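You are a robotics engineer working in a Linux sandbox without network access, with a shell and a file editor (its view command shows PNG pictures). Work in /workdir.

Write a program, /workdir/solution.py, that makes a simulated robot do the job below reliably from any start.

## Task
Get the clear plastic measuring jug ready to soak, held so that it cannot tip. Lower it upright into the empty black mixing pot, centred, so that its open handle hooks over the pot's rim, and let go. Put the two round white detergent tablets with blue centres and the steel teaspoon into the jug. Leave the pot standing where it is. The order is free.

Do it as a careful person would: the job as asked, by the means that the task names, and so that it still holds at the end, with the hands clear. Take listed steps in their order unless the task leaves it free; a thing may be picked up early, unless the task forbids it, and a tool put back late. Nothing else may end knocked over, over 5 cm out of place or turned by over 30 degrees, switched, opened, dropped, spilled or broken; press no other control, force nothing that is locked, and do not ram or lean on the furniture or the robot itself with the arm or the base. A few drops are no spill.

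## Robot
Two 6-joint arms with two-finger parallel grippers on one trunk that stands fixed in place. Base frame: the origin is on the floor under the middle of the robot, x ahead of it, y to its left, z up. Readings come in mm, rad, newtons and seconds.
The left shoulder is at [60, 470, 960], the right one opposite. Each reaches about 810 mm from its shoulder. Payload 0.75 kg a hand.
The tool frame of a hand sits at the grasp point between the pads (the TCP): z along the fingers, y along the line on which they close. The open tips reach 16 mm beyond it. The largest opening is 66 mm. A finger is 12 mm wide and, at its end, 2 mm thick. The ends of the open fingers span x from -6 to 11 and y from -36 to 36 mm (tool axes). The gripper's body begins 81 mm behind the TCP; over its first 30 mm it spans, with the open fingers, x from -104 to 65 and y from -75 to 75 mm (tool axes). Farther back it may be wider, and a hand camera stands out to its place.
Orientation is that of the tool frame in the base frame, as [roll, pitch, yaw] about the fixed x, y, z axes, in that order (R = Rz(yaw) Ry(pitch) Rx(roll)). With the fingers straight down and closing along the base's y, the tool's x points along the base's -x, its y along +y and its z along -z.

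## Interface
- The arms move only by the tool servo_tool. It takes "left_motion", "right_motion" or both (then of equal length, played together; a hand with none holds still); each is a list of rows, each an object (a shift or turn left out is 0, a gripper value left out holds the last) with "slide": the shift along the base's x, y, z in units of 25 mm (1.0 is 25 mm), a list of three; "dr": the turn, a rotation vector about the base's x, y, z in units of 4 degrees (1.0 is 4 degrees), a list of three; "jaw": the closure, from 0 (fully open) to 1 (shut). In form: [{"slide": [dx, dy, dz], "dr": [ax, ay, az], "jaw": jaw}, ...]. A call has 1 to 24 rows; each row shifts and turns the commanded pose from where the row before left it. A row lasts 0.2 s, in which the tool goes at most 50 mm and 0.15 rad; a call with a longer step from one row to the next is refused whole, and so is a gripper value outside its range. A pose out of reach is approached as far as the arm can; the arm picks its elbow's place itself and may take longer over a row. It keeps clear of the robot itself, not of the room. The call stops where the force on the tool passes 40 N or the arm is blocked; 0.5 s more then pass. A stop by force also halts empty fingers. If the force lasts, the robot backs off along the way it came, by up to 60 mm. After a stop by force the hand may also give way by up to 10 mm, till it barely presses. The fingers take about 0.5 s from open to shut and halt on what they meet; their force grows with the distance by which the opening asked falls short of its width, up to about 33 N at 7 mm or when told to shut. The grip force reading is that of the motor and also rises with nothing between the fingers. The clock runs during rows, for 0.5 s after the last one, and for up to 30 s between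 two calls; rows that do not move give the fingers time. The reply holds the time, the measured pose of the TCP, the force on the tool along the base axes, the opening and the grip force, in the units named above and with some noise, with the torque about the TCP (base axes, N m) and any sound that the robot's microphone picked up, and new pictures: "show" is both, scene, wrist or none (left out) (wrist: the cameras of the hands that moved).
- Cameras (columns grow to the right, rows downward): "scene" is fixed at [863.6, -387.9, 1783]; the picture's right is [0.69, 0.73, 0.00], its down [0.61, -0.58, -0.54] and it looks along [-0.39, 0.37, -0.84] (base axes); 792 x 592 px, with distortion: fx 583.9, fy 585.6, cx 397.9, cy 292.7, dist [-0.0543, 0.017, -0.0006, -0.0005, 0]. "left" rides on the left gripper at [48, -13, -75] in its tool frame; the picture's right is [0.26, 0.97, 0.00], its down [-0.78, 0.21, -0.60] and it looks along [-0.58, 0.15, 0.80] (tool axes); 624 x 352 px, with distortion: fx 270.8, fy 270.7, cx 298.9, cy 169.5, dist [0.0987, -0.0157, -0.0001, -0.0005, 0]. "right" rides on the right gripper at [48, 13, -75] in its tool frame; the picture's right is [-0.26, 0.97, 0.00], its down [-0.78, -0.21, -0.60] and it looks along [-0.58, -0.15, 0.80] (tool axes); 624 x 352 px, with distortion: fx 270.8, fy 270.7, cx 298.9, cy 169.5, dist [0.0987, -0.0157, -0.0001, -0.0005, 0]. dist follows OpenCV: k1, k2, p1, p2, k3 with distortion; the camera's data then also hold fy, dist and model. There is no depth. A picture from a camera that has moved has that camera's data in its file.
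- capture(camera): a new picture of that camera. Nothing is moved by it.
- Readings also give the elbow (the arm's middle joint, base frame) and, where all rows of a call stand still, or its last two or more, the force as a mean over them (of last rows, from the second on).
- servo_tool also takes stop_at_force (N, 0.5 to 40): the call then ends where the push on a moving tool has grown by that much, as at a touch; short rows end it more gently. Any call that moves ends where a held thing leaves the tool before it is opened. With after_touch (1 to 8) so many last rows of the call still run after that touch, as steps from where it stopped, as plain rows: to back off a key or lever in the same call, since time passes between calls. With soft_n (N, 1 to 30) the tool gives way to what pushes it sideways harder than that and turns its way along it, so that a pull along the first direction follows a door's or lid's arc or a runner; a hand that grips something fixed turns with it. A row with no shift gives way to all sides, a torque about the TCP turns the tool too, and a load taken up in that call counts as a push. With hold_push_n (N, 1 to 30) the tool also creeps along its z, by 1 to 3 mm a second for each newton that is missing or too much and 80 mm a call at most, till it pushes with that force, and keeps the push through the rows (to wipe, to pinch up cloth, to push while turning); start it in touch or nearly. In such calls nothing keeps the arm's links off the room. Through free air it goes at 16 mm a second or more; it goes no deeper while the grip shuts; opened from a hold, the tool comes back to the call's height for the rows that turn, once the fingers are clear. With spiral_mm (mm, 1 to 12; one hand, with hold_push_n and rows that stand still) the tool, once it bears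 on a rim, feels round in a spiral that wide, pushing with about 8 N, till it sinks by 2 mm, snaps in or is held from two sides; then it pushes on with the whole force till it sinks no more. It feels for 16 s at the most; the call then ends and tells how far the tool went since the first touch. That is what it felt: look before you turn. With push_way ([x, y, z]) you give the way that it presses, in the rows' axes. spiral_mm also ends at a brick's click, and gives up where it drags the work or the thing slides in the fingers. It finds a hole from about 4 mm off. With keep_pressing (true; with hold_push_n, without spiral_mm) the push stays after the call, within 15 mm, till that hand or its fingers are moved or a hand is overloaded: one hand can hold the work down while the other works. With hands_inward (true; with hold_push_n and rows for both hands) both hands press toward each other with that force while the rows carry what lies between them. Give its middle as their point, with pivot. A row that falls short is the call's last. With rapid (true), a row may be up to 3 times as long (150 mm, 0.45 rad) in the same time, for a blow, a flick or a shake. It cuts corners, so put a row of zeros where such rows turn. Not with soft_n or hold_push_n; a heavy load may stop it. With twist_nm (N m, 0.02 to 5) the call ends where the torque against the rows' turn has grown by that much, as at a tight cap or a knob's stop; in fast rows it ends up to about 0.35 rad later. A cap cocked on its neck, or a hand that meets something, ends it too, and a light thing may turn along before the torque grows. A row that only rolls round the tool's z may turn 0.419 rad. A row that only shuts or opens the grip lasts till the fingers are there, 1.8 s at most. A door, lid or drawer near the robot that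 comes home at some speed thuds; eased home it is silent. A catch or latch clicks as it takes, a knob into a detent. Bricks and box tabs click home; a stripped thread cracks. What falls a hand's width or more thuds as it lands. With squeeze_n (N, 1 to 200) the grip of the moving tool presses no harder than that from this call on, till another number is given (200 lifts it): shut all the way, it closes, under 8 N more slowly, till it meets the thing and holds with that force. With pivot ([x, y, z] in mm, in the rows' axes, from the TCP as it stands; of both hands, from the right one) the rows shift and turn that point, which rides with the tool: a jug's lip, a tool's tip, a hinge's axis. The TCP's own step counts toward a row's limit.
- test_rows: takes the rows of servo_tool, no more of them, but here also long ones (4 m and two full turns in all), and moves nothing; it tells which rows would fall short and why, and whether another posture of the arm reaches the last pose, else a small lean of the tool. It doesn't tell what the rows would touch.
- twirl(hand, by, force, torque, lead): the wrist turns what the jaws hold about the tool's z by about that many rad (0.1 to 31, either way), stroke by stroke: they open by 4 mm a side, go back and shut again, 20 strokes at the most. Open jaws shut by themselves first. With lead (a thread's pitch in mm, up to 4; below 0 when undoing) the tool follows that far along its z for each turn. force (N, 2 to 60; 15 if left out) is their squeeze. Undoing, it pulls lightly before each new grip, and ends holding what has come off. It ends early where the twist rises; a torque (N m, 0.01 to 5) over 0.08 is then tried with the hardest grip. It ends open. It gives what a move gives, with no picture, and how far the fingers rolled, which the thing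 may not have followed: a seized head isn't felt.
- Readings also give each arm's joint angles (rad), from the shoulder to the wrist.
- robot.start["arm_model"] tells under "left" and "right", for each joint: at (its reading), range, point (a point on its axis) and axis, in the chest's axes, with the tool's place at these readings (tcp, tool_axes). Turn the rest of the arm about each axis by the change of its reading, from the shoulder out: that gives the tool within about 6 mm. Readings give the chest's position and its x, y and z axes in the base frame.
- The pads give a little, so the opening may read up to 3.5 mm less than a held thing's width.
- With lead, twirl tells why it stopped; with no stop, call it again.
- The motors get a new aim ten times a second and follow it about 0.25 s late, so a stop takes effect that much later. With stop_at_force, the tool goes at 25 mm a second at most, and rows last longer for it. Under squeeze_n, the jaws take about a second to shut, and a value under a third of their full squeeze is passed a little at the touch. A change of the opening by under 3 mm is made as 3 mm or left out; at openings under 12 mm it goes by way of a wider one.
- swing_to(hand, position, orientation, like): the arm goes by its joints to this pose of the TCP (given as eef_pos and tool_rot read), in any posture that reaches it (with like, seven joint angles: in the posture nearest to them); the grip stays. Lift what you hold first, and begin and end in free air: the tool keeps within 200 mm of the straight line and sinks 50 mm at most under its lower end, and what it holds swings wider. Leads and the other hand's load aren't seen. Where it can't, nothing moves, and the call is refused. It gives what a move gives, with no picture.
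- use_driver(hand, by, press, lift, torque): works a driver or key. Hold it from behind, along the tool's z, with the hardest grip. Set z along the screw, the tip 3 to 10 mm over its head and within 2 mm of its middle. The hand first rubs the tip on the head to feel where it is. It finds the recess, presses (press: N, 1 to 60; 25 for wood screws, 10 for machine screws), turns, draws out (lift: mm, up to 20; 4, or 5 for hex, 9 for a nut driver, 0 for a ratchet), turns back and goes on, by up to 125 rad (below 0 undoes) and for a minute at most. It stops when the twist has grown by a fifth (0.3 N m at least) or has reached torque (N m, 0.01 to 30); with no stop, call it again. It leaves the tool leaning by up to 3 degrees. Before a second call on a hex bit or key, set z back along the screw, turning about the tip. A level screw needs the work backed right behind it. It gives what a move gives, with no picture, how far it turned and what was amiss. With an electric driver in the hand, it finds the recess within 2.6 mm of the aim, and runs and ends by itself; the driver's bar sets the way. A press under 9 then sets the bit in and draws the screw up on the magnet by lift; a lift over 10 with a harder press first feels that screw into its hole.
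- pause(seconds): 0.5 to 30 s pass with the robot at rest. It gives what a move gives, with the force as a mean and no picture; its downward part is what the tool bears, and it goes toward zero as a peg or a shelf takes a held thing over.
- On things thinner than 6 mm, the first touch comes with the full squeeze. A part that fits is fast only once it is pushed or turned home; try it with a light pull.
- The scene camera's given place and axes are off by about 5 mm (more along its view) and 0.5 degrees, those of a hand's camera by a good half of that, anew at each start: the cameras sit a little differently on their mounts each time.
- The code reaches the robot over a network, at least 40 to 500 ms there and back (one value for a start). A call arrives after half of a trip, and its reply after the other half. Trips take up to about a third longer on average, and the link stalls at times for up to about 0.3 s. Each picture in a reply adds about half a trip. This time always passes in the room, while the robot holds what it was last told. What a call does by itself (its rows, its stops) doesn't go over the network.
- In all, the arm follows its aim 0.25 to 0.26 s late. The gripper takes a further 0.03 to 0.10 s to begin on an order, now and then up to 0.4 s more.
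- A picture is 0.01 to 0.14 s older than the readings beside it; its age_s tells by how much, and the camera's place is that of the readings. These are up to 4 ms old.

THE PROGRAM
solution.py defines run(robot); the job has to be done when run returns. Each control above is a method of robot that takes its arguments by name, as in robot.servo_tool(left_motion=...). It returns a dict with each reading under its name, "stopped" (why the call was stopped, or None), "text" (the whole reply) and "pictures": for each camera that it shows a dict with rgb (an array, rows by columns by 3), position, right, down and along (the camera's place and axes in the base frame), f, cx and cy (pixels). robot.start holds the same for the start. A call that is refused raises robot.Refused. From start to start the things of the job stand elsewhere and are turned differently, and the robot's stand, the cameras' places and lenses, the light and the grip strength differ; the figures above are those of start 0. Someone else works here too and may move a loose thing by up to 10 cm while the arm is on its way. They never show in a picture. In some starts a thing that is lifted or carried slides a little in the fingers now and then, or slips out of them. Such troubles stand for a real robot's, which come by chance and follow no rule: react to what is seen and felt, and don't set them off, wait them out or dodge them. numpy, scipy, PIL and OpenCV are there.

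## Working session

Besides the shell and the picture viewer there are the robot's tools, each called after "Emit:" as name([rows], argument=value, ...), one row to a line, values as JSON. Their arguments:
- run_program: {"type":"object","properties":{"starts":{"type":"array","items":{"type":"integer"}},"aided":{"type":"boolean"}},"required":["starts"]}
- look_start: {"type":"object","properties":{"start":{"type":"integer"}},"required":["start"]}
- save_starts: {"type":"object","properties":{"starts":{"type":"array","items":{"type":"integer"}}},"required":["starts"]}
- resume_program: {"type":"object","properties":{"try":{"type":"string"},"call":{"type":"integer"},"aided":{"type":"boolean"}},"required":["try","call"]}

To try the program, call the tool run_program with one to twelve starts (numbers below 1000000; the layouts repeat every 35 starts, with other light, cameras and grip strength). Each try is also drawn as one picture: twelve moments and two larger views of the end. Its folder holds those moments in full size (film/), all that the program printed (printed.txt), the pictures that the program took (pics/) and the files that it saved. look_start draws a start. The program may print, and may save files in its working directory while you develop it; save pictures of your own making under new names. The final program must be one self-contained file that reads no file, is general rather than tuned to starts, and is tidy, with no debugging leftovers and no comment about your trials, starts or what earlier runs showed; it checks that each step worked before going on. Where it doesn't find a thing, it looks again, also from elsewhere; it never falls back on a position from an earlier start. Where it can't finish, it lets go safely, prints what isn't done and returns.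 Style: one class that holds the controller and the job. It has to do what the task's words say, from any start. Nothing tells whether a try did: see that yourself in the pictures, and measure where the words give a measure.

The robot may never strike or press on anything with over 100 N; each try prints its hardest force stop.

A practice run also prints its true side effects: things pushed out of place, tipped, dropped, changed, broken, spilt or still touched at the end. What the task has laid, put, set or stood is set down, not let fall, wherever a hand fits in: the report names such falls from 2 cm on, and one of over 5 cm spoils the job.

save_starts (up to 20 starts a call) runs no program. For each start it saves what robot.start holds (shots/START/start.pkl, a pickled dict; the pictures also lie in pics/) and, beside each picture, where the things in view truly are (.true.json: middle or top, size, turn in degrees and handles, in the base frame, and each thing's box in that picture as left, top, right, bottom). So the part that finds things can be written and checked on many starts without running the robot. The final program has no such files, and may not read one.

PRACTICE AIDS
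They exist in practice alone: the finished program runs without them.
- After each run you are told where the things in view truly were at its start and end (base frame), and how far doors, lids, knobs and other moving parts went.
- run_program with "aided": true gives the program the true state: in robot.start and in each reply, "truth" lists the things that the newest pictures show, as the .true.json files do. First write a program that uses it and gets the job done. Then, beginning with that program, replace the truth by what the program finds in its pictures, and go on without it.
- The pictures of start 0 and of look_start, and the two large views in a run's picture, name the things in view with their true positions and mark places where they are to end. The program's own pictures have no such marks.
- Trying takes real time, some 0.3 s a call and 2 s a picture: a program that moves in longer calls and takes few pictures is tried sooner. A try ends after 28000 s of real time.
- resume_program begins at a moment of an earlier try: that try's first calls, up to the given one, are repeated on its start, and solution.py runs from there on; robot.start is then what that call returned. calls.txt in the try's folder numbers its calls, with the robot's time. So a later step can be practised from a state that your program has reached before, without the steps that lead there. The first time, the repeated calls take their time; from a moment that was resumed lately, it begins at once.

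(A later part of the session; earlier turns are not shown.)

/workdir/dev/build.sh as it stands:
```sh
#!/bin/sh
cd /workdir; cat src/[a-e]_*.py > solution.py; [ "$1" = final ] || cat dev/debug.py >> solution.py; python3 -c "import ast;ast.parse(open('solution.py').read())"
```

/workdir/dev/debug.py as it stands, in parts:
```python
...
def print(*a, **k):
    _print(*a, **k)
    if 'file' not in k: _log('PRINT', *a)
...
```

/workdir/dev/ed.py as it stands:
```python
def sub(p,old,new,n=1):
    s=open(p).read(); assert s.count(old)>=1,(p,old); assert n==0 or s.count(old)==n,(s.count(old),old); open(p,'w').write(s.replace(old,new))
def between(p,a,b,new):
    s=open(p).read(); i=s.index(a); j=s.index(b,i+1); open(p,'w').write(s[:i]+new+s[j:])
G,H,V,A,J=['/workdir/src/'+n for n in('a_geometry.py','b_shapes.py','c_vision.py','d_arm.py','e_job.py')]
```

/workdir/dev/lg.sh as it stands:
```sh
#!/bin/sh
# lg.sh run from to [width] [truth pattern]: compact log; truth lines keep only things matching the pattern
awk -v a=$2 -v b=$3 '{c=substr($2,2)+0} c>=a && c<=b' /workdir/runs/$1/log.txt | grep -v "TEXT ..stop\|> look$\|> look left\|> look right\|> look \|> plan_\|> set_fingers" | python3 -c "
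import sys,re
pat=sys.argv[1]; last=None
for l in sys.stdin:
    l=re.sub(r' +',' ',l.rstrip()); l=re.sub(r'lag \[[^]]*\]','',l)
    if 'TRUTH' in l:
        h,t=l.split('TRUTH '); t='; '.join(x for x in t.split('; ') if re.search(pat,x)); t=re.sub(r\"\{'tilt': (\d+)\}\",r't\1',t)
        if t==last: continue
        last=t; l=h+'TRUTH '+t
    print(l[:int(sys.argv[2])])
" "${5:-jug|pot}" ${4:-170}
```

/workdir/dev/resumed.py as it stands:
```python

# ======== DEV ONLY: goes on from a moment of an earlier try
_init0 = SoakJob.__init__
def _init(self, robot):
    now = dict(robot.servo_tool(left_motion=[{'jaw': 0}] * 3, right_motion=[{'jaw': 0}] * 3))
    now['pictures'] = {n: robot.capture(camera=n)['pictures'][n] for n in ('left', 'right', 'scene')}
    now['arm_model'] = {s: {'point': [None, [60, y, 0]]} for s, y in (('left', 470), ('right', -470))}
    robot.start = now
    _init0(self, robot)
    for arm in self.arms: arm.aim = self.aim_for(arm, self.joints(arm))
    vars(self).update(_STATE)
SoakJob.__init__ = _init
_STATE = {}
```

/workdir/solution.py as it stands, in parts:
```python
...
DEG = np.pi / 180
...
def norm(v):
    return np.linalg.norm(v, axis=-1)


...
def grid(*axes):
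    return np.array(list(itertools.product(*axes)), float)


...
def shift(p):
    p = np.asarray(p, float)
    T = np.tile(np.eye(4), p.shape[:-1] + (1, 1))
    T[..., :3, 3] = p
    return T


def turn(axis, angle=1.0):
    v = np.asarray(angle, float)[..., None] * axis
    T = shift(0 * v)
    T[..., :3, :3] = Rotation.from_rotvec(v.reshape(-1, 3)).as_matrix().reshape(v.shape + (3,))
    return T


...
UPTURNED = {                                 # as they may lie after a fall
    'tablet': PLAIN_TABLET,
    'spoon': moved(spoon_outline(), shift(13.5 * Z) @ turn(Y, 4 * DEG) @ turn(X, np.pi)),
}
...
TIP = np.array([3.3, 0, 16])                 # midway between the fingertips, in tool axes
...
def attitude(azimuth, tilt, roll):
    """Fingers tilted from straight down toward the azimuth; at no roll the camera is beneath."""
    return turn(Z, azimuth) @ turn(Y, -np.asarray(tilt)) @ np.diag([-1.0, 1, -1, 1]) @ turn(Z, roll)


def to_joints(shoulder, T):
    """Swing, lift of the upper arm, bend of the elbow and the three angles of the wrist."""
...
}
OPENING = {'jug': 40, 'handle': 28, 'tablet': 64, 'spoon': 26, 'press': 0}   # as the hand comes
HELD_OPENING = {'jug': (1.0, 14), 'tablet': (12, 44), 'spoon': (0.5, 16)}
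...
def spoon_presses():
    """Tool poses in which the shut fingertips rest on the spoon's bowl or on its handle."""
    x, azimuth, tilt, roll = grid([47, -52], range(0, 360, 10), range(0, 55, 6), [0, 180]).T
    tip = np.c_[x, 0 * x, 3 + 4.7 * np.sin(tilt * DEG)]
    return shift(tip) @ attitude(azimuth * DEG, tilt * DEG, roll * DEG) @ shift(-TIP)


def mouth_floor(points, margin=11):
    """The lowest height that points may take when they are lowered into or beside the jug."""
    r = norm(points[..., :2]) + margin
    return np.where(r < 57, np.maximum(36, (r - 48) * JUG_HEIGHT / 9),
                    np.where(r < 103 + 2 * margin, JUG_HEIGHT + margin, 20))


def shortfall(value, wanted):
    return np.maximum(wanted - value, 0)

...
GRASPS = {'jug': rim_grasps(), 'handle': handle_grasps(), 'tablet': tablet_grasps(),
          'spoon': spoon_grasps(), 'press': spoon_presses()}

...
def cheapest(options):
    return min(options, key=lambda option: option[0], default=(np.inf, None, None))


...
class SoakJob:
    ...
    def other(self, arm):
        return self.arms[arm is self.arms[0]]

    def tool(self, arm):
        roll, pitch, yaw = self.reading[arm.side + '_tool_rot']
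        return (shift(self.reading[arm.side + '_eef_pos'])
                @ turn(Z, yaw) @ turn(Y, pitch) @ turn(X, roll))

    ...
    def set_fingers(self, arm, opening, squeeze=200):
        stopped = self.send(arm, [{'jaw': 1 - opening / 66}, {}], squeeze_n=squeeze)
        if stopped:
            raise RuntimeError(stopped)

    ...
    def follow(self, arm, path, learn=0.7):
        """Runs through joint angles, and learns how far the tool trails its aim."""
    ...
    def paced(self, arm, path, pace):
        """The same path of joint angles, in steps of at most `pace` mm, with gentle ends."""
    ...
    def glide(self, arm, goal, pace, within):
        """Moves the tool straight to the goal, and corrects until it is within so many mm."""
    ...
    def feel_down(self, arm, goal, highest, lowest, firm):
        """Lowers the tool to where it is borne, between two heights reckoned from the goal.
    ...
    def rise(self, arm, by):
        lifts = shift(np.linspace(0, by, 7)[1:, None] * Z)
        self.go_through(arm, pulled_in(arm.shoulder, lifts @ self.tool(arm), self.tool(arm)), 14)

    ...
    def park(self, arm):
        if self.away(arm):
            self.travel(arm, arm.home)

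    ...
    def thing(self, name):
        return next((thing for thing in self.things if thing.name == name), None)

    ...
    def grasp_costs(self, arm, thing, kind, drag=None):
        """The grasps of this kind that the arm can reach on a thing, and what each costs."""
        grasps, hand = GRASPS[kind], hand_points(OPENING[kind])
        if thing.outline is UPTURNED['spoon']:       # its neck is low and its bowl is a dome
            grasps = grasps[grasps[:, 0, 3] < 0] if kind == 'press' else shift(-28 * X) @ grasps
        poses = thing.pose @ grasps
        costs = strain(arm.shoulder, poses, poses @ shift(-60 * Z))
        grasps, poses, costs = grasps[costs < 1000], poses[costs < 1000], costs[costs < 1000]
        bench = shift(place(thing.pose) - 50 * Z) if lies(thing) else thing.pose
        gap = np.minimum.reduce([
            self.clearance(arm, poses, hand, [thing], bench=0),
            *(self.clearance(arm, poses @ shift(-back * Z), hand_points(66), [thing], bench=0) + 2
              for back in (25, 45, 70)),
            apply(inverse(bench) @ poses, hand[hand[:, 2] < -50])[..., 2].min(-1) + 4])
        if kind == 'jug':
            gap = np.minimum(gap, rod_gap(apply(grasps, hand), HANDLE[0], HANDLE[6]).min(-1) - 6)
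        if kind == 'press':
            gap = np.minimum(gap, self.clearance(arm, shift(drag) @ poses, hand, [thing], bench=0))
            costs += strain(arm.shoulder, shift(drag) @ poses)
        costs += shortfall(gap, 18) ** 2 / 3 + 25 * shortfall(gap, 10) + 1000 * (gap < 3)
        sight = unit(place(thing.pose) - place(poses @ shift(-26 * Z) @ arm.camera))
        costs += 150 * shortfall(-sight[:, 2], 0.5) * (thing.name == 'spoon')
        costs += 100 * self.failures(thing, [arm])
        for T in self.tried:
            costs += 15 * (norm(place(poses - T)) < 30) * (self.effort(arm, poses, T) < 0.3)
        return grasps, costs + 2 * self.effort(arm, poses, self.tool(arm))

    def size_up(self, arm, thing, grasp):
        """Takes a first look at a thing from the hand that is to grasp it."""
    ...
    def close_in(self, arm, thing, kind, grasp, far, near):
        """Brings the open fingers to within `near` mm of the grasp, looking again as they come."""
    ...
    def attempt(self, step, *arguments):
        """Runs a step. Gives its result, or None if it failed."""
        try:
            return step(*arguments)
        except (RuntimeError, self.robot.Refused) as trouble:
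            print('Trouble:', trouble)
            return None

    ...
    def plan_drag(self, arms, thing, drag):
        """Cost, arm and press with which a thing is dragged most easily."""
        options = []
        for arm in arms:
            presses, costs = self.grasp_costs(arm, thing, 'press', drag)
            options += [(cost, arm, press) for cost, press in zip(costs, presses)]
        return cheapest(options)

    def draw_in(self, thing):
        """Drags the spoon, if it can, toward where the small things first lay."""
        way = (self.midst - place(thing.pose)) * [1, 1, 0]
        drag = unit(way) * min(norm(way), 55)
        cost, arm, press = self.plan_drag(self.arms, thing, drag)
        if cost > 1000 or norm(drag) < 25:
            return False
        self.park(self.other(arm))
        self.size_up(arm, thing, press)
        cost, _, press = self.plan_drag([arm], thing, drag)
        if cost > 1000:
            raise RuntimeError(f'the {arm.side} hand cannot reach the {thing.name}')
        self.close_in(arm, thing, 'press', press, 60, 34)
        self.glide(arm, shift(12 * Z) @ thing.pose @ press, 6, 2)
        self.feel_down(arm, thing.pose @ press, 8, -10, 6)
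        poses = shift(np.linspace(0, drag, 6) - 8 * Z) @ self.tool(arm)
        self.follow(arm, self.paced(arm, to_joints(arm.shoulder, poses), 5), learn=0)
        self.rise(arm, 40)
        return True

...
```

```bash
cd /workdir && sh dev/lg.sh 046_start301 14 200 150 spoon | grep "tip\|TRUTH" | cut -c1-110; python3 - <<'EOF'
import cv2,glob,numpy as np
fs=sorted(glob.glob('/workdir/runs/046_start301/p0*.jpg')); print([f[-7:-4] for f in fs])
fs=[fs[i] for i in np.linspace(0,len(fs)-1,9).round().astype(int)]
ims=[]
for f in fs:
    im=cv2.resize(cv2.imread(f),None,fx=.7,fy=.7,interpolation=cv2.INTER_AREA); im=(255*(im/255.)**.7).astype(np.uint8)[::-1,::-1].copy(); cv2.putText(im,f[-7:-4],(4,16),0,.6,(0,255,255),2); ims.append(im)
cv2.imwrite('/tmp/a.png',np.vstack([np.hstack(ims[i:i+3]) for i in (0,3,6)]))
EOF
```

```text
 235.8 c16 tip [ 751.5 -148.7 871.6] bend 0.3430188910979147 F [-28.8, -15.4, 2.0]
 235.8 c16 TRUTH teaspoon [ 792. -178. 867.] yaw 142.0 t18
 237.0 c18 tip [ 753.1 -148.2 869.6] bend 0.3470788842603418 F [-18.6, -10.4, 3.9]
 237.0 c18 TRUTH teaspoon [ 791. -179. 867.] yaw 142.0 t4
 238.2 c20 tip [ 753.1 -148.7 868.4] bend 0.3444983245888973 F [-5.8, -2.7, 3.1]
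 238.2 c20 TRUTH teaspoon [ 791. -179. 867.] yaw 142.0 t5
 239.5 c22 tip [ 752.2 -148.1 864.3] bend 0.34012214598391943 F [-7.5, -4.1, 3.8]
 239.5 c22 TRUTH teaspoon [ 790. -181. 867.] yaw 142.0 t13
 240.7 c24 tip [ 753.3 -148.7 864.3] bend 0.33868005459845263 F [-3.9, -2.9, 1.9]
 241.9 c26 tip [ 753.2 -149. 863.2] bend 0.3574139377572434 F [7.3, 3.5, -0.8]
 243.4 c28 tip [ 752.8 -146.7 862.4] bend 0.34829221329646176 F [-15.6, -8.4, 3.9]
 243.4 c28 TRUTH teaspoon [ 789. -181. 868.] yaw 140.0 t13
 244.6 c30 tip [ 752.9 -147.6 860.6] bend 0.3776861043177986 F [3.4, 3.4, 5.5]
 244.6 c30 TRUTH teaspoon [ 789. -182. 870.] yaw 140.0 t14
 245.9 c32 tip [ 753.4 -147.5 860.2] bend 0.36522074663135046 F [-21.8, -12.6, 4.0]
 245.9 c32 TRUTH teaspoon [ 788. -181. 875.] yaw 140.0 t18
 247.1 c34 tip [ 753.4 -147.4 860. ] bend 0.36348954531603994 F [-23.3, -14.1, 5.4]
 247.1 c34 TRUTH teaspoon [ 788. -181. 876.] yaw 140.0 t17
 248.3 c36 tip [ 753.8 -147.3 860.8] bend 0.3577745352921339 F [-15.1, -9.2, 4.1]
 248.3 c36 TRUTH teaspoon [ 789. -182. 870.] yaw 140.0 t14
 250.1 c38 tip [ 750.2 -145.2 859.2] bend 0.42972737563214325 F [26.6, 14.8, -1.3]
 250.1 c38 TRUTH teaspoon [ 781. -185. 883.] yaw 132.0 t40
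 251.9 c40 tip [ 740.2 -145. 857.9] bend 0.5474915141997396 F [27.0, 14.2, -1.6]
 251.9 c40 TRUTH teaspoon [ 762. -198. 867.] yaw 99.0 t18
 253.7 c42 tip [ 730. -144.1 858.6] bend 0.6399250355413715 F [24.6, 11.5, -4.1]
 255.5 c44 tip [ 719.4 -141.6 859.2] bend 0.7168033103872041 F [23.3, 11.2, -2.4]
 257.3 c46 tip [ 710. -138.1 859.7] bend 0.7784707177496382 F [21.9, 11.0, -1.7]
 259.4 c48 tip [ 709.5 -137.4 888.8] bend 0.7436538366382197 F [0.1, -0.3, -9.3]
['016', '018', '020', '022', '024', '026', '028', '030', '032', '034', '036', '038', '040', '042', '044', '046', '048']
```

View /tmp/a.png

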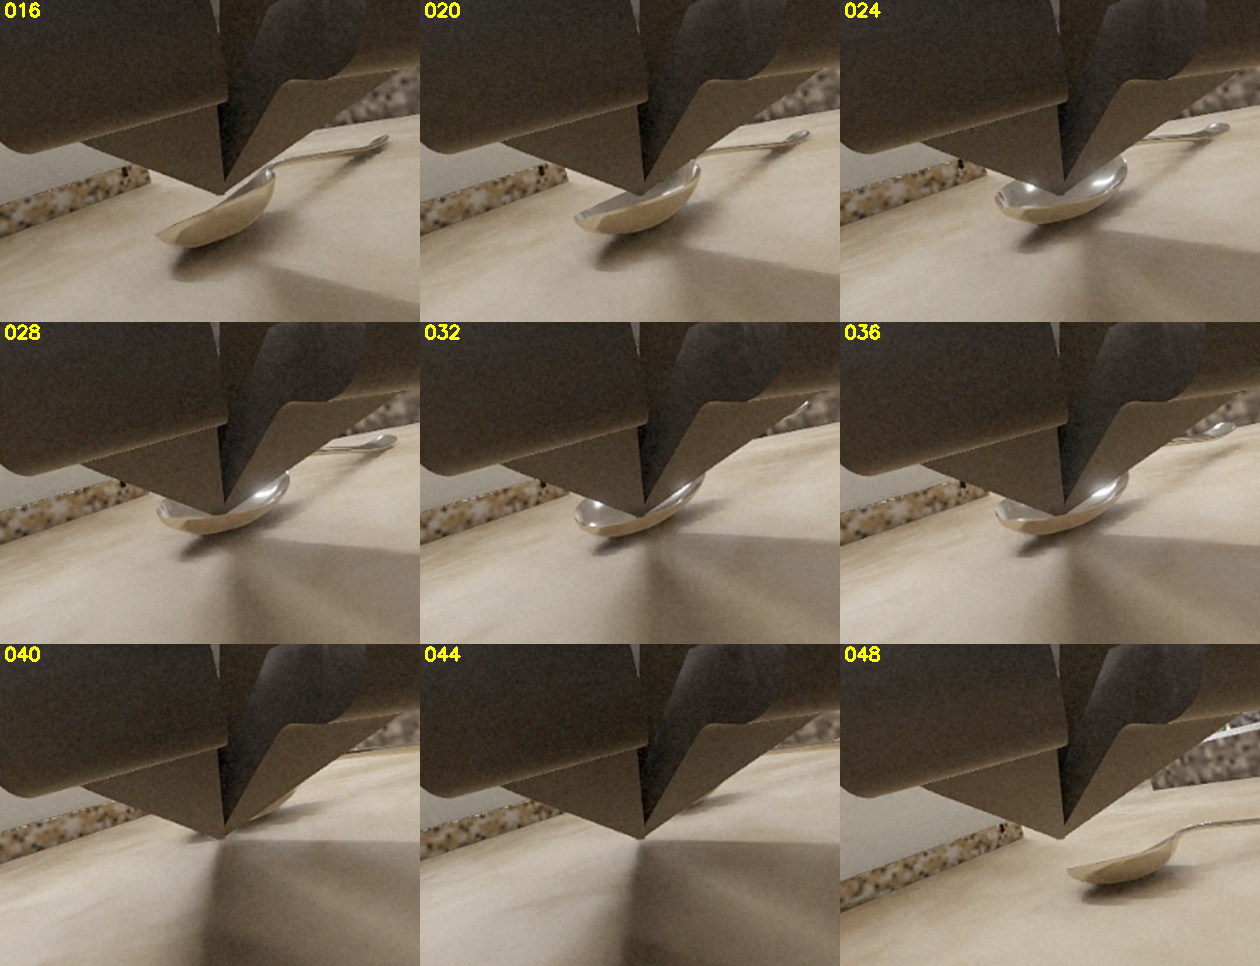

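```bash
cd /workdir && for r in 030_start0 030_start19 030_start30 030_start7 032_start215; do echo == $r; grep "> draw_in\|   spoon \[\|> close_in\|> pick_up right spoon\|PRINT" runs/$r/log.txt | grep -v "tablet\|jug" | sed 's/  */ /g' | cut -c1-120 | tail -14; done; cat dev/drop.py
```

```text
== 030_start0
 4.4 c2 spoon [631.4 -241.9 859.5 | 0.0 0.0 148.5]
 35.6 c13 spoon [631.4 -241.9 859.6 | 0.0 0.0 148.5]
 86.0 c39 spoon [631.5 -242.0 859.7 | 0.0 0.0 149.0]
 86.0 c39 > draw_in spoon
 94.3 c42 > close_in right spoon [48.2 1.4 20.7 | 180.0 18.0 50.0] 60 34
 129.7 c65 spoon [618.3 -194.3 859.7 | 0.0 0.0 149.3]
 129.7 c65 PRINT spoon True from 623 want [-34. 93.] got [-13. 48.] tilt 19
 129.7 c65 > draw_in spoon
 138.0 c68 > close_in right spoon [48.2 3.3 20.9 | 180.0 24.0 70.0] 60 34
 176.5 c94 spoon [659.6 -191.0 859.9 | 0.0 0.0 145.2]
 176.5 c94 PRINT spoon True from 630 want [40. 0.] got [41. 3.] tilt 27
== 030_start19
 4.2 c2 spoon [628.9 -251.4 860.7 | 0.0 0.0 -68.4]
 50.1 c29 spoon [628.9 -251.6 860.7 | 0.0 0.0 -68.4]
 88.9 c55 spoon [629.0 -253.0 859.9 | 0.0 0.0 -68.5]
 88.9 c55 > draw_in spoon
 96.2 c58 > close_in right spoon [47.0 -3.5 20.9 | -180.0 24.0 -90.0] 60 34
 125.2 c81 spoon [620.6 -190.3 859.7 | 0.0 0.0 -67.9]
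 125.2 c81 PRINT spoon True from 617 want [-20. 110.] got [-8. 63.] tilt 23
 125.2 c81 > draw_in spoon
 132.8 c84 > close_in right spoon [44.7 -6.3 20.6 | 180.0 36.0 -110.0] 60 34
 162.5 c107 spoon [665.1 -201.5 860.0 | 0.0 0.0 -69.5]
 162.5 c107 PRINT spoon True from 634 want [40. 0.] got [ 44. -11.] tilt 38
== 030_start30
 3.2 c2 spoon [716.7 -211.2 859.8 | 0.0 0.0 127.8]
 45.9 c24 spoon [716.7 -211.2 859.8 | 0.0 0.0 127.8]
 92.5 c50 spoon [716.7 -211.2 859.8 | 0.0 0.0 127.8]
 92.5 c50 > draw_in spoon
 100.4 c53 > close_in right spoon [49.8 7.8 20.2 | 180.0 42.0 70.0] 60 34
 132.1 c75 spoon [686.2 -196.7 859.9 | 0.0 0.0 125.4]
 132.1 c75 PRINT spoon True from 712 want [-89. 41.] got [-31. 14.] tilt 42
 132.1 c75 > draw_in spoon
 139.9 c78 > close_in right spoon [50.3 9.1 19.7 | 180.0 48.0 70.0] 60 34
 171.0 c99 spoon [718.6 -196.1 859.8 | 0.0 0.0 121.3]
 171.0 c99 PRINT spoon True from 690 want [40. 0.] got [32. 1.] tilt 46
== 030_start7
 0.0 c1 spoon [720.8 -216.9 859.8 | 0.0 0.0 -148.0]
 47.8 c27 spoon [720.6 -217.3 859.4 | 0.0 0.0 -148.0]
 96.1 c53 spoon [720.8 -217.0 859.9 | 0.0 0.0 -148.0]
 96.1 c53 > draw_in spoon
 106.0 c56 > close_in right spoon [58.3 4.1 16.8 | -180.0 -36.0 -160.0] 60 34
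 136.9 c75 spoon [683.5 -182.3 859.8 | 0.0 0.0 -150.5]
 136.9 c75 PRINT spoon True from 714 want [-82. 75.] got [-37. 35.] tilt 35
 136.9 c75 > draw_in spoon
 147.0 c78 > close_in right spoon [58.3 4.1 16.8 | -180.0 -36.0 -160.0] 60 34
 181.2 c101 spoon [716.7 -179.5 860.2 | 0.0 0.0 -149.3]
 181.2 c101 PRINT spoon True from 694 want [40. 0.] got [33. 3.] tilt 35
== 032_start215
 698.2 c457 spoon [678.4 -74.6 859.3 | 0.0 0.0 -57.7]
 698.2 c457 > draw_in spoon
 706.2 c460 > close_in right spoon [47.0 -9.7 19.7 | 180.0 48.0 -90.0] 60 34
 738.8 c482 spoon [682.3 -72.7 859.0 | 0.0 0.0 -57.5]
 738.8 c482 > draw_in spoon
 746.9 c485 > close_in right spoon [47.0 -9.7 19.7 | 180.0 48.0 -90.0] 60 34
 774.2 c502 spoon [684.9 -70.3 859.4 | 0.0 0.0 -52.6]
 774.2 c502 > draw_in spoon
 782.3 c505 > close_in right spoon [48.9 -10.8 18.9 | 180.0 54.0 -80.0] 60 34
 810.4 c523 spoon [690.1 -69.1 859.7 | 0.0 0.0 -51.6]
 810.4 c523 > draw_in spoon
 818.2 c526 > close_in right spoon [47.0 -11.0 18.9 | -180.0 54.0 -90.0] 60 34
 846.6 c544 spoon [692.5 -65.1 859.0 | 0.0 0.0 -52.5]
 846.6 c544 PRINT Not done: 1 spoon(s) still on the bench

# ======== DEV ONLY: lets things fall on purpose, to practise the recovery
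_rng = np.random.default_rng()
_drops = {'tablet': 3, 'spoon': 2}
_travel0, _send0 = SoakJob.travel, SoakJob.send
def _travel(self, arm, goal):
    _S.armed = bool(arm.held and _drops.get(arm.held.name, 0) > 0 and place(goal)[2] > 1000)
    try: return _travel0(self, arm, goal)
    finally: _S.armed = False
def _send(self, arm, rows, **k):
    if getattr(_S, 'armed', False) and len(rows) > 4:
        _S.armed = False; _drops[arm.held.name] -= 1
        n = int(_rng.integers(2, max(int(0.8 * len(rows)), 3)))
        rows = [dict(r) for r in rows[:n + 1]]; rows[n]['jaw'] = 1 - (self.opening(arm) + 14) / 66
        rows[n].setdefault('slide', [0, 0, 0])
        _send0(self, arm, rows + [{}, {}], **k)
        _log('DROPPED', arm.held.name, _p(self.tool(arm)))
        arm.drag = np.zeros(6); arm.aim = self.aim_for(arm, self.joints(arm))
        return 'dropped on purpose'
    return _send0(self, arm, rows, **k)
SoakJob.travel, SoakJob.send = _travel, _send
```

```bash
cd /workdir && cat > /tmp/e.py <<'EOF'
import sys; sys.path.insert(0,'dev')
from ed import *
sub(A, '''    tip = np.c_[x, 0 * x, 3 + 4.7 * np.sin(tilt * DEG)]
    return shift(tip) @ attitude(azimuth * DEG, tilt * DEG, roll * DEG) @ shift(-TIP)
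''', '''    tip = np.c_[x, 0 * x, 3 + 4.7 * np.sin(tilt * DEG)]
    poses = shift(tip) @ attitude(azimuth * DEG, tilt * DEG, roll * DEG) @ shift(-TIP)
    return poses[(x < 0) | (tilt < 45)]      # flatter fingers would ride on the bowl's lip


def bowl_pinches():
    """Tool poses that take the spoon's bowl by its sides, from its free end."""
    past, azimuth, tilt, roll = grid([-5, 5], range(120, 241, 10), range(30, 58, 3), [0, 180]).T
    tip = np.c_[past, 0 * past, 4.7 * np.sin(tilt * DEG)]
    poses = (shift(47 * X) @ turn(Z, azimuth * DEG) @ shift(tip)
             @ attitude(0, tilt * DEG, roll * DEG) @ shift(-TIP))
    return poses[(past > 0) | (tilt > 50)]
''')
sub(A, """OPENING = {'jug': 40, 'handle': 28, 'tablet': 64, 'spoon': 26, 'press': 0}   # as the hand comes""",
"""OPENING = {'jug': 40, 'handle': 28, 'tablet': 64, 'spoon': 26, 'press': 0, 'bowl': 60}""")
sub(A, """'press': spoon_presses()}""", """'press': spoon_presses(), 'bowl': bowl_pinches()}""")
sub(J, """        if thing.outline is UPTURNED['spoon']:       # its neck is low and its bowl is a dome
""", """        if thing.outline is UPTURNED['spoon'] and kind != 'bowl':    # a low neck, and a dome
""")
sub(J, """        if kind == 'press':
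            gap =""", """        if drag is not None:
            gap =""")
sub(J, '''        """Cost, arm and press with which a thing is dragged most easily."""
        options = []
        for arm in arms:
            presses, costs = self.grasp_costs(arm, thing, 'press', drag)
            options += [(cost, arm, press) for cost, press in zip(costs, presses)]
        return cheapest(options)
''', '''        """The easiest plan to drag the spoon, under the shut fingertips or by its bowl."""
        plans = [SimpleNamespace(cost=np.inf)]
        for arm, kind in itertools.product(arms, ('press', 'bowl')):
            plans += [SimpleNamespace(cost=cost, arm=arm, kind=kind, grasp=grasp)
                      for grasp, cost in zip(*self.grasp_costs(arm, thing, kind, drag))]
        return min(plans, key=lambda plan: plan.cost)
''')
sub(J, """        cost, arm, press = self.plan_drag(self.arms, thing, drag)
        if cost > 1000 or norm(drag) < 25:
            return False
        self.park(self.other(arm))
        self.size_up(arm, thing, press)
        cost, _, press = self.plan_drag([arm], thing, drag)
        if cost > 1000:
            raise RuntimeError(f'the {arm.side} hand cannot reach the {thing.name}')
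        self.close_in(arm, thing, 'press', press, 60, 34)
        self.glide(arm, shift(12 * Z) @ thing.pose @ press, 6, 2)
        self.feel_down(arm, thing.pose @ press, 8, -10, 6)
        poses = shift(np.linspace(0, drag, 6) - 8 * Z) @ self.tool(arm)
        self.follow(arm, self.paced(arm, to_joints(arm.shoulder, poses), 5), learn=0)
        self.rise(arm, 40)
""", """        plan = self.plan_drag(self.arms, thing, drag)
        if plan.cost > 1000 or norm(drag) < 25:
            return False
        arm = plan.arm
        self.park(self.other(arm))
        self.size_up(arm, thing, plan.grasp)
        plan = self.plan_drag([arm], thing, drag)
        if plan.cost > 1000:
            raise RuntimeError(f'the {arm.side} hand cannot reach the {thing.name}')
        self.close_in(arm, thing, plan.kind, plan.grasp, 60, 34)
        self.glide(arm, shift(12 * Z) @ thing.pose @ plan.grasp, 6, 2)
        self.feel_down(arm, thing.pose @ plan.grasp, 8, -10, 6)
        self.set_fingers(arm, 0, 10)
        height = -8 if plan.kind == 'press' else 2
        poses = shift(np.linspace(0, drag, 6) + height * Z) @ self.tool(arm)
        self.attempt(self.follow, arm, self.paced(arm, to_joints(arm.shoulder, poses), 5), 0)
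        self.set_fingers(arm, OPENING[plan.kind])
        self.rise(arm, 40)
""")
EOF
python3 /tmp/e.py && sh dev/build.sh && cat dev/resumed.py >> solution.py && echo "_STATE=dict(lowerings=1,left_to_do={'tablet':0,'spoon':1},midst=np.array([615.,-125,860]))" >> solution.py
```

```text
(no output)
```

Emit:
resume_program(try="044_start301", call=108, aided=true)

```text
start 301: the program ran to its end; ended at 364 s after 76 calls; force stops 0; side effects: none; picture: runs/047_start301/film.png
truly, at the start (base frame, mm): measuring jug middle [599.0, 147.0, 932.0], turned 66.0 degrees; mixing pot middle [382.0, 16.0, 927.0], turned -133.0 degrees; detergent tablet middle [643.0, -92.0, 868.0], turned 45.0 degrees; detergent tablet middle [515.0, -93.0, 868.0], turned 149.0 degrees; teaspoon middle [713.0, -193.0, 867.0], turned 142.0 degrees
truly, at the end (base frame, mm): measuring jug middle [395.0, 26.0, 953.0], turned 45.0 degrees; mixing pot middle [381.0, 14.0, 927.0], turned -133.0 degrees; detergent tablet middle [388.0, 41.0, 892.0], turned 153.0 degrees; teaspoon middle [803.0, -176.0, 867.0], turned 145.0 degrees
truly, parts that move: back right carcass screw slides from -1 (shut) to 23 (open) mm: 0 at the start, 0 to 0 on the way, 0 at the end; front right carcass screw slides from -1 (shut) to 23 (open) mm: 0 at the start, 0 to 0 on the way, 0 at the end; vice jaw slides from -2 (shut) to 55 (open) mm: -2 at the start, -2 to -2 on the way, -2 at the end; sealant gun rod slides from -1 (shut) to 70 (open) mm: -0 at the start, -0 to -0 on the way, -0 at the end; vice handle turns from 0 (shut) to 4900 (open) degrees: 0 at the start, 0 to 0 on the way, 0 at the end; sealant gun trigger slides from 0 (shut) to 20 (open) mm: -0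 at the start, -0 to -0 on the way, -0 at the end
Trouble: a pose is out of reach
Trouble: a pose is out of reach
Trouble: the right hand cannot reach the spoon
Trouble: the right hand cannot reach the spoon
Trouble: the right hand cannot reach the spoon
Not done: 1 spoon(s) still on the bench
```

```bash
cd /workdir && sh dev/lg.sh 047_start301 0 62 170 spoon | grep -v "> travel\|> rise\|track o\|track pot\|track tablet\| tablet \[\|seat \| pot \[\| jug \[\|go_and_look" | head -75
```

```text
 212.5 c4 > survey {}
 212.5 c5 TRUTH teaspoon [ 792. -178. 867.] yaw 142.0 t18
 212.5 c5 spoon [776.7 -179.2 859.9 | 0.0 0.0 143.1]
 212.5 c5 > draw_in spoon
 212.5 c5 > size_up right spoon [56.9 11.8 16.3 | 180.0 51.0 50.0]
 218.0 c6 width 65.8 grip 0.0
 222.6 c7 at [-3.3 2.3 -6. ] [-0.3 0.8 -0.1]  F [-19.6 -7.1 0.9] w 65.8
 222.6 c8 track spoon d008 q=0.54 [783.6 -167.7 855.9 | 0.6 0.1 143.7] moved [ 6.9 11.4 -4. ] [-0.6 0.3 0.6]
 222.6 c8 > close_in right spoon bowl [54.7 13.3 16.3 | 180.0 51.0 60.0] 60 34
 227.2 c9 at [ 0.5 -1. -1.1] [ 0.1 -0.1 0.4]  F [-10.2 -5.5 3.4] w 65.8
 227.2 c10 track spoon d010 q=0.53 [788.6 -171.7 851.5 | 1.5 -0.5 144.0] moved [-0.3 -3. -0. ] [ 0.6 1.1 -2.8]
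 227.2 c10 > glide right [717.8 -163.9 887.5 | -176.9 49.8 -150.5] 12 2.5
 230.7 c12 at [-0.2 -0.4 -1.2] [-0.1 0.4 0.1]  F [-14.2 -6.1 3.3] w 65.8
 230.7 c13 track spoon d013 q=0.54 [794.3 -172.6 849.1 | 2.3 2.2 149.3] moved [-0.1 -0.7 -0.8] [-0.9 -0.8 2.1]
 232.6 c14 width 59.8 grip 0.1
 232.6 c14 > glide right [742.0 -150.8 878.4 | -177.2 49.4 -151.7] 6 2
 232.6 c14 PRINT Trouble: a pose is out of reach
 232.6 c14 > make_safe
 239.5 c16 at [-1. 0.1 18.7] [ 0.7 -1.9 -0.4]  F [10.5 1.1 8.6] w 59.8
 239.5 c16 > survey {}
 239.5 c17 spoon [776.7 -179.2 859.9 | 0.0 0.0 143.1]
 239.5 c17 > draw_in spoon
 239.5 c17 > size_up right spoon [56.9 11.8 16.3 | 180.0 51.0 50.0]
 243.6 c18 width 65.8 grip 0.1
 247.9 c19 at [-0.3 0.7 -3.1] [-0.3 0.4 0.1]  F [-15.5 -6.4 1.4] w 65.8
 247.9 c20 track spoon d020 q=0.59 [781.2 -171.9 855.3 | 0.4 0.1 146.8] moved [ 4.5 7.3 -4.7] [-0.4 0.1 3.7]
 247.9 c20 > close_in right spoon bowl [54.7 13.3 16.3 | 180.0 51.0 60.0] 60 34
 252.6 c21 at [ 1.9 0.8 -1. ] [ 0.2 -0.1 0. ]  F [-7.5 -3.7 3.2] w 65.8
 252.6 c22 track spoon d022 q=0.51 [789.4 -170.7 850.8 | 2.1 -0.6 144.5] moved [-0.4 -1.8 -0. ] [ 0.2 1.3 -2.2]
 252.6 c22 > glide right [718.3 -164.0 887.5 | -177.0 49.7 -150.6] 12 2.5
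 256.2 c24 at [ 0.9 -0.4 -1.2] [-0. -0.1 -0.1]  F [-18.9 -8.4 3.3] w 65.8
 256.2 c25 track spoon d025 q=0.53 [793.8 -168.7 850.0 | 2.1 1.3 147.0] moved [-1. 3.3 0.3] [-0.2 -0.2 -0.1]
 258.3 c26 width 59.8 grip 0.0
 258.3 c26 > glide right [742.5 -151.1 878.5 | -177.3 49.3 -151.8] 6 2
 258.3 c26 PRINT Trouble: a pose is out of reach
 258.3 c26 > make_safe
 265.1 c28 at [-0.7 0.3 18.6] [ 0.4 -1.6 -0.4]  F [11. 0.3 8. ] w 59.8
 265.1 c28 > survey {}
 265.1 c29 spoon [776.8 -179.2 859.9 | 0.0 0.0 143.0]
 265.1 c29 > draw_in spoon
 265.1 c29 > size_up right spoon [56.9 11.8 16.3 | 180.0 51.0 50.0]
 269.1 c30 width 65.8 grip 0.0
 273.6 c31 at [ 0.5 1.8 -3.6] [ 0.3 0.3 -0.2]  F [-20. -8. -0.7] w 65.8
 273.6 c32 track spoon d032 q=0.56 [784.0 -168.3 855.8 | 0.4 -0.9 144.2] moved [ 7.3 10.9 -4.1] [0.2 1. 1.2]
 273.6 c32 > close_in right spoon bowl [54.7 13.3 16.3 | 180.0 51.0 60.0] 60 34
 278.3 c33 at [-0.8 -1.6 -3.5] [-0.2 0.6 0.2]  F [-6.2 -3.5 3.3] w 65.8
 278.3 c34 track spoon d034 q=0.51 [788.0 -170.1 851.1 | 1.6 -0.4 145.2] moved [-0.5 -1.4 -0.2] [ 0.4 0.9 -1.6]
 278.3 c34 > glide right [714.5 -160.7 886.8 | -176.2 49.9 -149.3] 12 2.5
 280.9 c35 at [-1.5 0. -0.9] [-0.4 0.1 0.2]  F [-25.1 -11.3 1.6] w 65.8
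 280.9 c36 track spoon d036 q=0.54 [793.2 -172.6 849.9 | 2.4 2.3 150.2] moved [ 1.9 -4.5 0.2] [-0.6 -0.5 2.4]
 282.9 c37 width 59.8 grip 0.0
 282.9 c37 > glide right [738.7 -147.9 878.4 | -176.6 49.6 -150.5] 6 2
 288.8 c41 at [2.5 0.6 3.9] [ 0.1 -0.6 0.1]  F [7.7 3.9 4.5] w 59.8
 288.8 c41 > feel_down right [738.7 -147.9 866.4 | -176.6 49.6 -150.5] 8 -10 6
 298.7 c52 at [2.1 1.7 3.1] [ 0.5 -0.4 0. ]  F [-9.1 -4.6 3.3] w 59.9
 303.3 c53 width 0.3 grip 0.1
 309.3 c55 width 60.2 grip 0.1
 311.0 c56 > survey {}
 315.7 c57 at [ 0.9 1.4 22.1] [ 0.8 -1.8 0. ]  F [10.8 0.8 8.7] w 60.3
 315.7 c58 TRUTH teaspoon [ 803. -176. 867.] yaw 145.0 t18
 315.7 c58 spoon [786.6 -178.5 860.4 | 0.0 0.0 147.0]
 315.7 c58 > draw_in spoon
 315.7 c58 > size_up right spoon [56.9 11.8 16.3 | 180.0 51.0 50.0]
 320.0 c59 width 66.0 grip 0.1
 324.5 c60 at [ 0.6 1.8 -2.5] [-0.2 0.2 -0.2]  F [-22.8 -9.4 -1.7] w 66.0
 324.5 c61 track spoon d061 q=0.62 [792.9 -170.2 854.9 | 1.3 0.4 151.0] moved [ 6.4 8.3 -5.5] [-1.3 0.3 4. ]
 324.5 c61 PRINT Trouble: the right hand cannot reach the spoon
 324.5 c61 > make_safe
```

```bash
cd /workdir && python3 - <<'EOF'
import sys,re; sys.path.insert(0,'dev')
import ed
calls=[]
src=open('/tmp/e.py').read()
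ns={}
exec(src.replace('from ed import *','from ed import G,H,V,A,J\ndef sub(f,a,b): calls.append((f,a,b))'),{'calls':calls})
for f,a,b in reversed(calls): ed.sub(f,b,a)
EOF
diff -r /tmp/src_043 src | grep -c . ; grep -n "bowl_pinches\|'bowl'" src/*.py; sh dev/build.sh; python3 dev/sum.py 044 | cut -c1-200
```

```text
211
300 w4.2; c51 held h26 t0.7; c55 free h22 t1.3; c72 [tablet] the tablet is not in the fingers 
301 w6.8; c47 held h23 t0.3; c51 free h24 t0.4; c106 [spoon] the spoon is not where it was; c114 [spoon] the spoon is not where it was; c150 [spoon] 1 spoon(s) not found, and not seen to go into the j
302 c10 [seat_jug] the jug is not where it was; c20 [seat_jug] the jug is not where it was; w8.1; c79 held h28 t0.8; c83 free h28 t0.9; c181 [spoon] the spoon is not where it was 
303 w7.8; c65 held h32 t3.0; c70 free h31 t3.3; c107 [tablet] the tablet is not where it was; c151 [spoon] the spoon is not where it was 
304 w4.2; c52 held h31 t1.6; c56 free h32 t1.6 
305 c7 [seat_jug] the jug is not where it was; w4.9; c52 held h32 t0.4; c56 free h32 t0.3 
306 w6.2; c14 [seat_jug] (left hand): the held thing left the tool; w6.2; c72 held h22 t0.6; c76 free h22 t0.4; c93 [tablet] the tablet is not in the fingers; c168 [put_in_jug] (right hand): the held 
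307 w6.2; c51 held h32 t0.3; c55 free h32 t0.1; c96 [tablet] (right hand): the held thing left the tool 
308 w7.3; c49 held h34 t0.6; c53 free h33 t0.9; c117 [spoon] the spoon is not where it was 
309 w4.4; c52 held h29 t0.9; c56 free h28 t1.4 
310 w6.6; c48 held h33 t0.2; c52 free h33 t0.3 
311 w7.2; c46 held h33 t0.7; c50 free h33 t1.0 
```

```bash
cd /workdir && sh dev/lg.sh 044_start300 60 73 150 | grep -v "> travel\|> rise\|track o\|seat \| pot \[\| jug \[\|go_and_look"; echo; sh dev/lg.sh 044_start306 82 94 150 | grep -v "> travel\|> rise\|track o\|seat \| pot \[\| jug \[\|go_and_look"; echo;  sh dev/lg.sh 044_start302 0 28 150 | grep "jug\|PRINT"
```

```text
 108.6 c60 width 66.0 grip 0.1
 112.6 c61 at [-1.1 -1.5 -4. ] [-1.1 0.5 -0.1]  F [-14.2 -13.5 -9.1] w 66.0
 112.6 c62 > pick_up right tablet [1.1 -6.4 20.2 | 180.0 -18.0 100.0]
 112.6 c62 > size_up right tablet [1.1 -6.4 20.2 | 180.0 -18.0 100.0]
 114.8 c63 width 66.0 grip 0.1
 117.7 c64 at [ 2.1 1.4 -3.6] [0. 0.4 0.2]  F [4. 1.8 6.4] w 66.0
 117.7 c65 track tablet d065 q=0.84 [483.0 -111.8 861.1 | 0.2 0.2 0.0] moved [-0.2 -0.8 4.6] [ 0.2 0.2 -0. ]
 117.7 c65 > close_in right tablet tablet [1.1 -6.4 20.2 | 180.0 -18.0 100.0] 60 26.0
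 122.9 c66 at [ 0.1 -0.4 -2.1] [-0.2 0.2 -0.2]  F [1.6 0.3 3.6] w 66.0
 122.9 c67 track tablet d067 q=0.85 [484.2 -109.9 861.3 | 0.0 0.1 -0.0] moved [1.2 2. 0.2] [-0.1 -0.1 -0. ]
 122.9 c67 > glide right [486.8 -124.2 906.3 | -179.9 -18.1 100.0] 12 2.5
 125.7 c68 at [ 1.1 -1.2 0.3] [-0.3 0.5 -0. ]  F [3.1 1.7 5.9] w 66.0
 125.7 c69 track tablet d069 q=0.85 [483.4 -109.0 860.7 | 0.0 0.1 -0.0] moved [-0.7 0.8 -0.6] [-0. -0. 0.]
 127.9 c70 width 66.0 grip 0.1
 127.9 c70 > glide right [484.6 -115.5 880.9 | -179.9 -18.0 100.0] 6 2.5
 130.1 c71 at [-0.3 -0. -0.7] [ 0.2 -0.2 0.1]  F [4.5 2.9 5.3] w 66.0
 130.1 c71 > grip right tablet [1.1 -6.4 20.2 | 180.0 -18.0 100.0]
 133.7 c72 width 0.0 grip 0.7
 133.7 c72 PRINT Trouble: the tablet is not in the fingers
 133.7 c72 > make_safe
 133.7 c72 > let_go right
 135.1 c73 width 15.0 grip 0.0

 153.4 c82 at [ 1.3 0. -6.7] [-0.8 -0.1 -0.6]  F [-15.6 -13.7 -9.7] w 65.9
 153.4 c83 > pick_up right tablet [2.9 1.7 22.0 | -180.0 0.0 -150.0]
 153.4 c83 > size_up right tablet [2.9 1.7 22.0 | -180.0 0.0 -150.0]
 155.7 c84 width 65.9 grip 0.1
 159.9 c85 at [-0.3 -0.1 2.2] [0.5 0.5 0. ]  F [4.4 2.6 6.9] w 65.9
 159.9 c86 track tablet d086 q=0.84 [497.3 -248.4 858.7 | -0.9 -0.3 0.0] moved [-2.4 0.6 14.2] [-0.9 -0.3 -0. ]
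 159.9 c86 > close_in right tablet tablet [3.6 1.3 21.8 | -180.0 -3.0 -160.0] 60 26.0
 165.2 c87 at [ 0.4 -1.4 -3. ] [0.2 0.6 0.3]  F [-19.4 -10.6 -2.3] w 65.9
 165.2 c88 track tablet d088 q=0.84 [496.6 -246.0 861.9 | -1.3 -0.5 0.0] moved [-0.7 2.4 3.2] [-0.3 -0.2 -0. ]
 165.2 c88 > glide right [501.1 -243.2 909.7 | -178.7 -3.0 -160.1] 12 2.5
 167.9 c89 at [-0.1 0.9 -0.6] [-0.1 0.1 -0.2]  F [5.8 1.6 7.4] w 65.9
 167.9 c90 track tablet d090 q=0.83 [496.5 -243.2 861.2 | -1.5 -0.5 0.0] moved [-0.1 2.8 -0.7] [-0.2 -0. 0. ]
 170.0 c91 width 65.9 grip 0.1
 170.0 c91 > glide right [499.9 -241.3 883.0 | -178.4 -3.0 -160.1] 6 2.5
 172.2 c92 at [-0.5 -0.4 0.4] [-0.2 -0.3 0.2]  F [5.3 2.6 6.5] w 65.9
 172.2 c92 > grip right tablet [3.6 1.3 21.8 | -180.0 -3.0 -160.0]
 175.3 c93 width 0.0 grip 4.2
 175.3 c93 PRINT Trouble: the tablet is not in the fingers
 175.3 c93 > make_safe
 175.3 c93 > let_go right
 176.7 c94 width 14.8 grip 0.1

 7.5 c3 jug [537.6 164.0 859.3 | 0.0 0.0 -157.2]
 7.5 c3 > seat_jug
 7.5 c3 > size_up left jug [-26.5 -50.1 139.1 | 173.0 -56.8 161.8]
 21.3 c7 track jug d007 q=0.70 [523.5 175.4 846.2 | -2.0 -2.3 -154.6] moved [-14. 11.3 -13.1] [0.9 2.9 2.5]
 21.3 c7 > close_in left jug jug [36.3 -43.5 139.1 | -173.0 -56.8 30.2] 75 28.870493145175317
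 33.3 c10 track jug d010 q=0.34 [536.6 167.2 852.2 | -2.1 -1.0 -155.6] moved [13.1 -8.2 6. ] [ 0.7 -1.2 -1. ]
 33.3 c10 track jug d010 q=0.48 [529.5 143.6 848.9 | -1.3 -1.7 -153.2] moved [ 6. -31.8 2.7] [-0.4 -0.8 1.4]
 33.3 c10 PRINT Trouble: the jug is not where it was
 40.2 c13 jug [537.5 164.1 859.3 | 0.0 0.0 -157.2]
 40.2 c13 > seat_jug
 40.2 c13 > size_up left jug [-26.5 -50.1 139.1 | 173.0 -56.8 161.8]
 53.8 c17 track jug d017 q=0.69 [523.1 176.1 846.5 | -2.2 -2.3 -154.7] moved [-14.3 11.9 -12.8] [1.1 3. 2.4]
 53.8 c17 > close_in left jug jug [44.6 -35.0 139.1 | -173.0 -56.8 42.2] 75 28.87049314517529
 66.1 c20 track jug d020 q=0.27 [533.4 173.2 847.9 | -2.8 -2.1 -153.1] moved [10.3 -2.8 1.4] [0.6 0.1 1.6]
 66.1 c20 track jug d020 q=0.57 [532.9 144.6 856.3 | 0.5 -0.7 -157.1] moved [ 9.7 -31.5 9.8] [-1.8 -2.6 -2.3]
 66.1 c20 PRINT Trouble: the jug is not where it was
 73.2 c23 jug [537.4 164.1 859.3 | 0.0 0.0 -157.2]
 73.2 c23 > seat_jug
 73.2 c23 > size_up left jug [-26.5 -50.1 139.1 | 173.0 -56.8 161.8]
 86.9 c27 track jug d027 q=0.70 [523.8 175.9 846.3 | -2.1 -2.1 -154.6] moved [-13.6 11.8 -13.1] [1.1 2.8 2.6]
 86.9 c27 > close_in left jug jug [-26.5 -50.1 139.1 | 173.0 -56.8 161.8] 75 28.870493145175317
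```

```bash
cd /workdir && sh dev/lg.sh 044_start300 0 100 150 | grep " tablet \[\|width\|> grip" | grep -v "width 6[56]\|pick_up\|size_up\|close_in"; echo; sh dev/lg.sh 044_start306 70 125 150 | grep " tablet \[\|width\|> grip" | grep -v "width 6[56]\|pick_up\|size_up\|close_in"; python3 - <<'EOF'
import cv2, numpy as np
ims=[cv2.imread(f'/workdir/runs/{n}.jpg')[80:600,300:940] for n in ('044_start300/d069','044_start306/d090')]
cv2.imwrite('/tmp/a.png', np.hstack(ims))
EOF
grep -h -B3 "tablet is not in the fingers" runs/0[23]*/log.txt | grep "grip\|width" | sed 's/  */ /g' | head -20; grep -h "> grip right tablet\|> grip left tablet" runs/0[2-4]*/log.txt | wc -l
```

```text
 0.0 c1 tablet [496.8 -106.5 859.8 | 0.0 0.0 -0.0]
 0.0 c1 tablet [656.2 -88.5 860.2 | 0.0 0.0 0.0]
 19.7 c10 width 40.0 grip 0.2
 22.4 c11 > grip left jug [-45.1 -34.9 132.6 | 174.7 -41.7 135.5]
 23.8 c12 width 4.2 grip 33.1
 83.8 c52 width 18.9 grip 0.1
 101.3 c59 tablet [656.2 -88.4 860.2 | 0.0 0.0 0.0]
 101.3 c59 tablet [496.7 -106.5 859.9 | 0.0 0.0 -0.0]
 130.1 c71 > grip right tablet [1.1 -6.4 20.2 | 180.0 -18.0 100.0]
 133.7 c72 width 0.0 grip 0.7
 135.1 c73 width 15.0 grip 0.0
 141.6 c76 tablet [656.2 -88.4 860.2 | 0.0 0.0 0.0]
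 141.6 c76 tablet [546.0 -71.2 859.7 | 0.0 0.0 0.0]
 170.7 c88 > grip right tablet [-1.4 -7.8 18.8 | 180.0 -27.0 80.0]
 172.9 c89 width 38.8 grip 15.5
 192.8 c98 width 46.8 grip 0.0

 126.5 c73 width 18.3 grip 0.1
 143.6 c80 tablet [647.8 -168.5 860.3 | 0.0 0.0 -0.0]
 143.6 c80 tablet [499.8 -244.5 860.2 | 0.0 0.0 -0.0]
 172.2 c92 > grip right tablet [3.6 1.3 21.8 | -180.0 -3.0 -160.0]
 175.3 c93 width 0.0 grip 4.2
 176.7 c94 width 14.8 grip 0.1
 182.6 c97 tablet [553.9 -258.1 860.0 | 0.0 0.0 0.0]
 182.6 c97 tablet [647.7 -168.5 860.2 | 0.0 0.0 -0.0]
 211.7 c109 > grip right tablet [2.4 1.4 22.2 | 180.0 3.0 -150.0]
 213.9 c110 width 37.8 grip 16.1
 228.7 c117 width 45.6 grip 0.1
 108.3 c65 > grip right tablet [-2.0 -11.3 17.6 | -180.0 -33.0 80.0]
 111.3 c66 width 0.0 grip 10.5
 150.0 c83 > grip right tablet [-4.6 -3.8 21.2 | -180.0 33.0 -140.0]
 152.9 c84 width 0.0 grip 11.6
 244.1 c137 > grip right tablet [-0.0 -12.6 16.4 | 180.0 -39.0 90.0]
 247.1 c138 width 0.0 grip 20.0
 285.5 c156 > grip right tablet [-5.2 -4.3 20.9 | 180.0 36.0 -140.0]
 288.4 c157 width 0.0 grip 7.4
 327.1 c174 > grip right tablet [-5.3 -6.3 20.1 | -180.0 42.0 -130.0]
 329.9 c175 width 0.0 grip 2.6
 371.3 c191 > grip right tablet [-8.5 -10.1 15.7 | 180.0 -42.0 50.0]
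 374.1 c192 width 0.0 grip 12.8
 482.6 c239 > grip right tablet [-1.6 -8.8 19.6 | -180.0 45.0 -100.0]
 485.6 c240 width 0.0 grip 14.9
 525.6 c257 > grip right tablet [-0.0 -9.7 19.2 | 180.0 48.0 -90.0]
 528.5 c258 width 0.0 grip 17.5
 286.3 c168 > grip right tablet [-1.5 -4.1 20.5 | 180.0 39.0 -110.0]
 289.8 c169 width 0.0 grip 0.1
 119.6 c66 > grip right tablet [2.8 -4.8 21.0 | 180.0 -12.0 120.0]
 123.6 c67 width 0.0 grip 6.9
288
```

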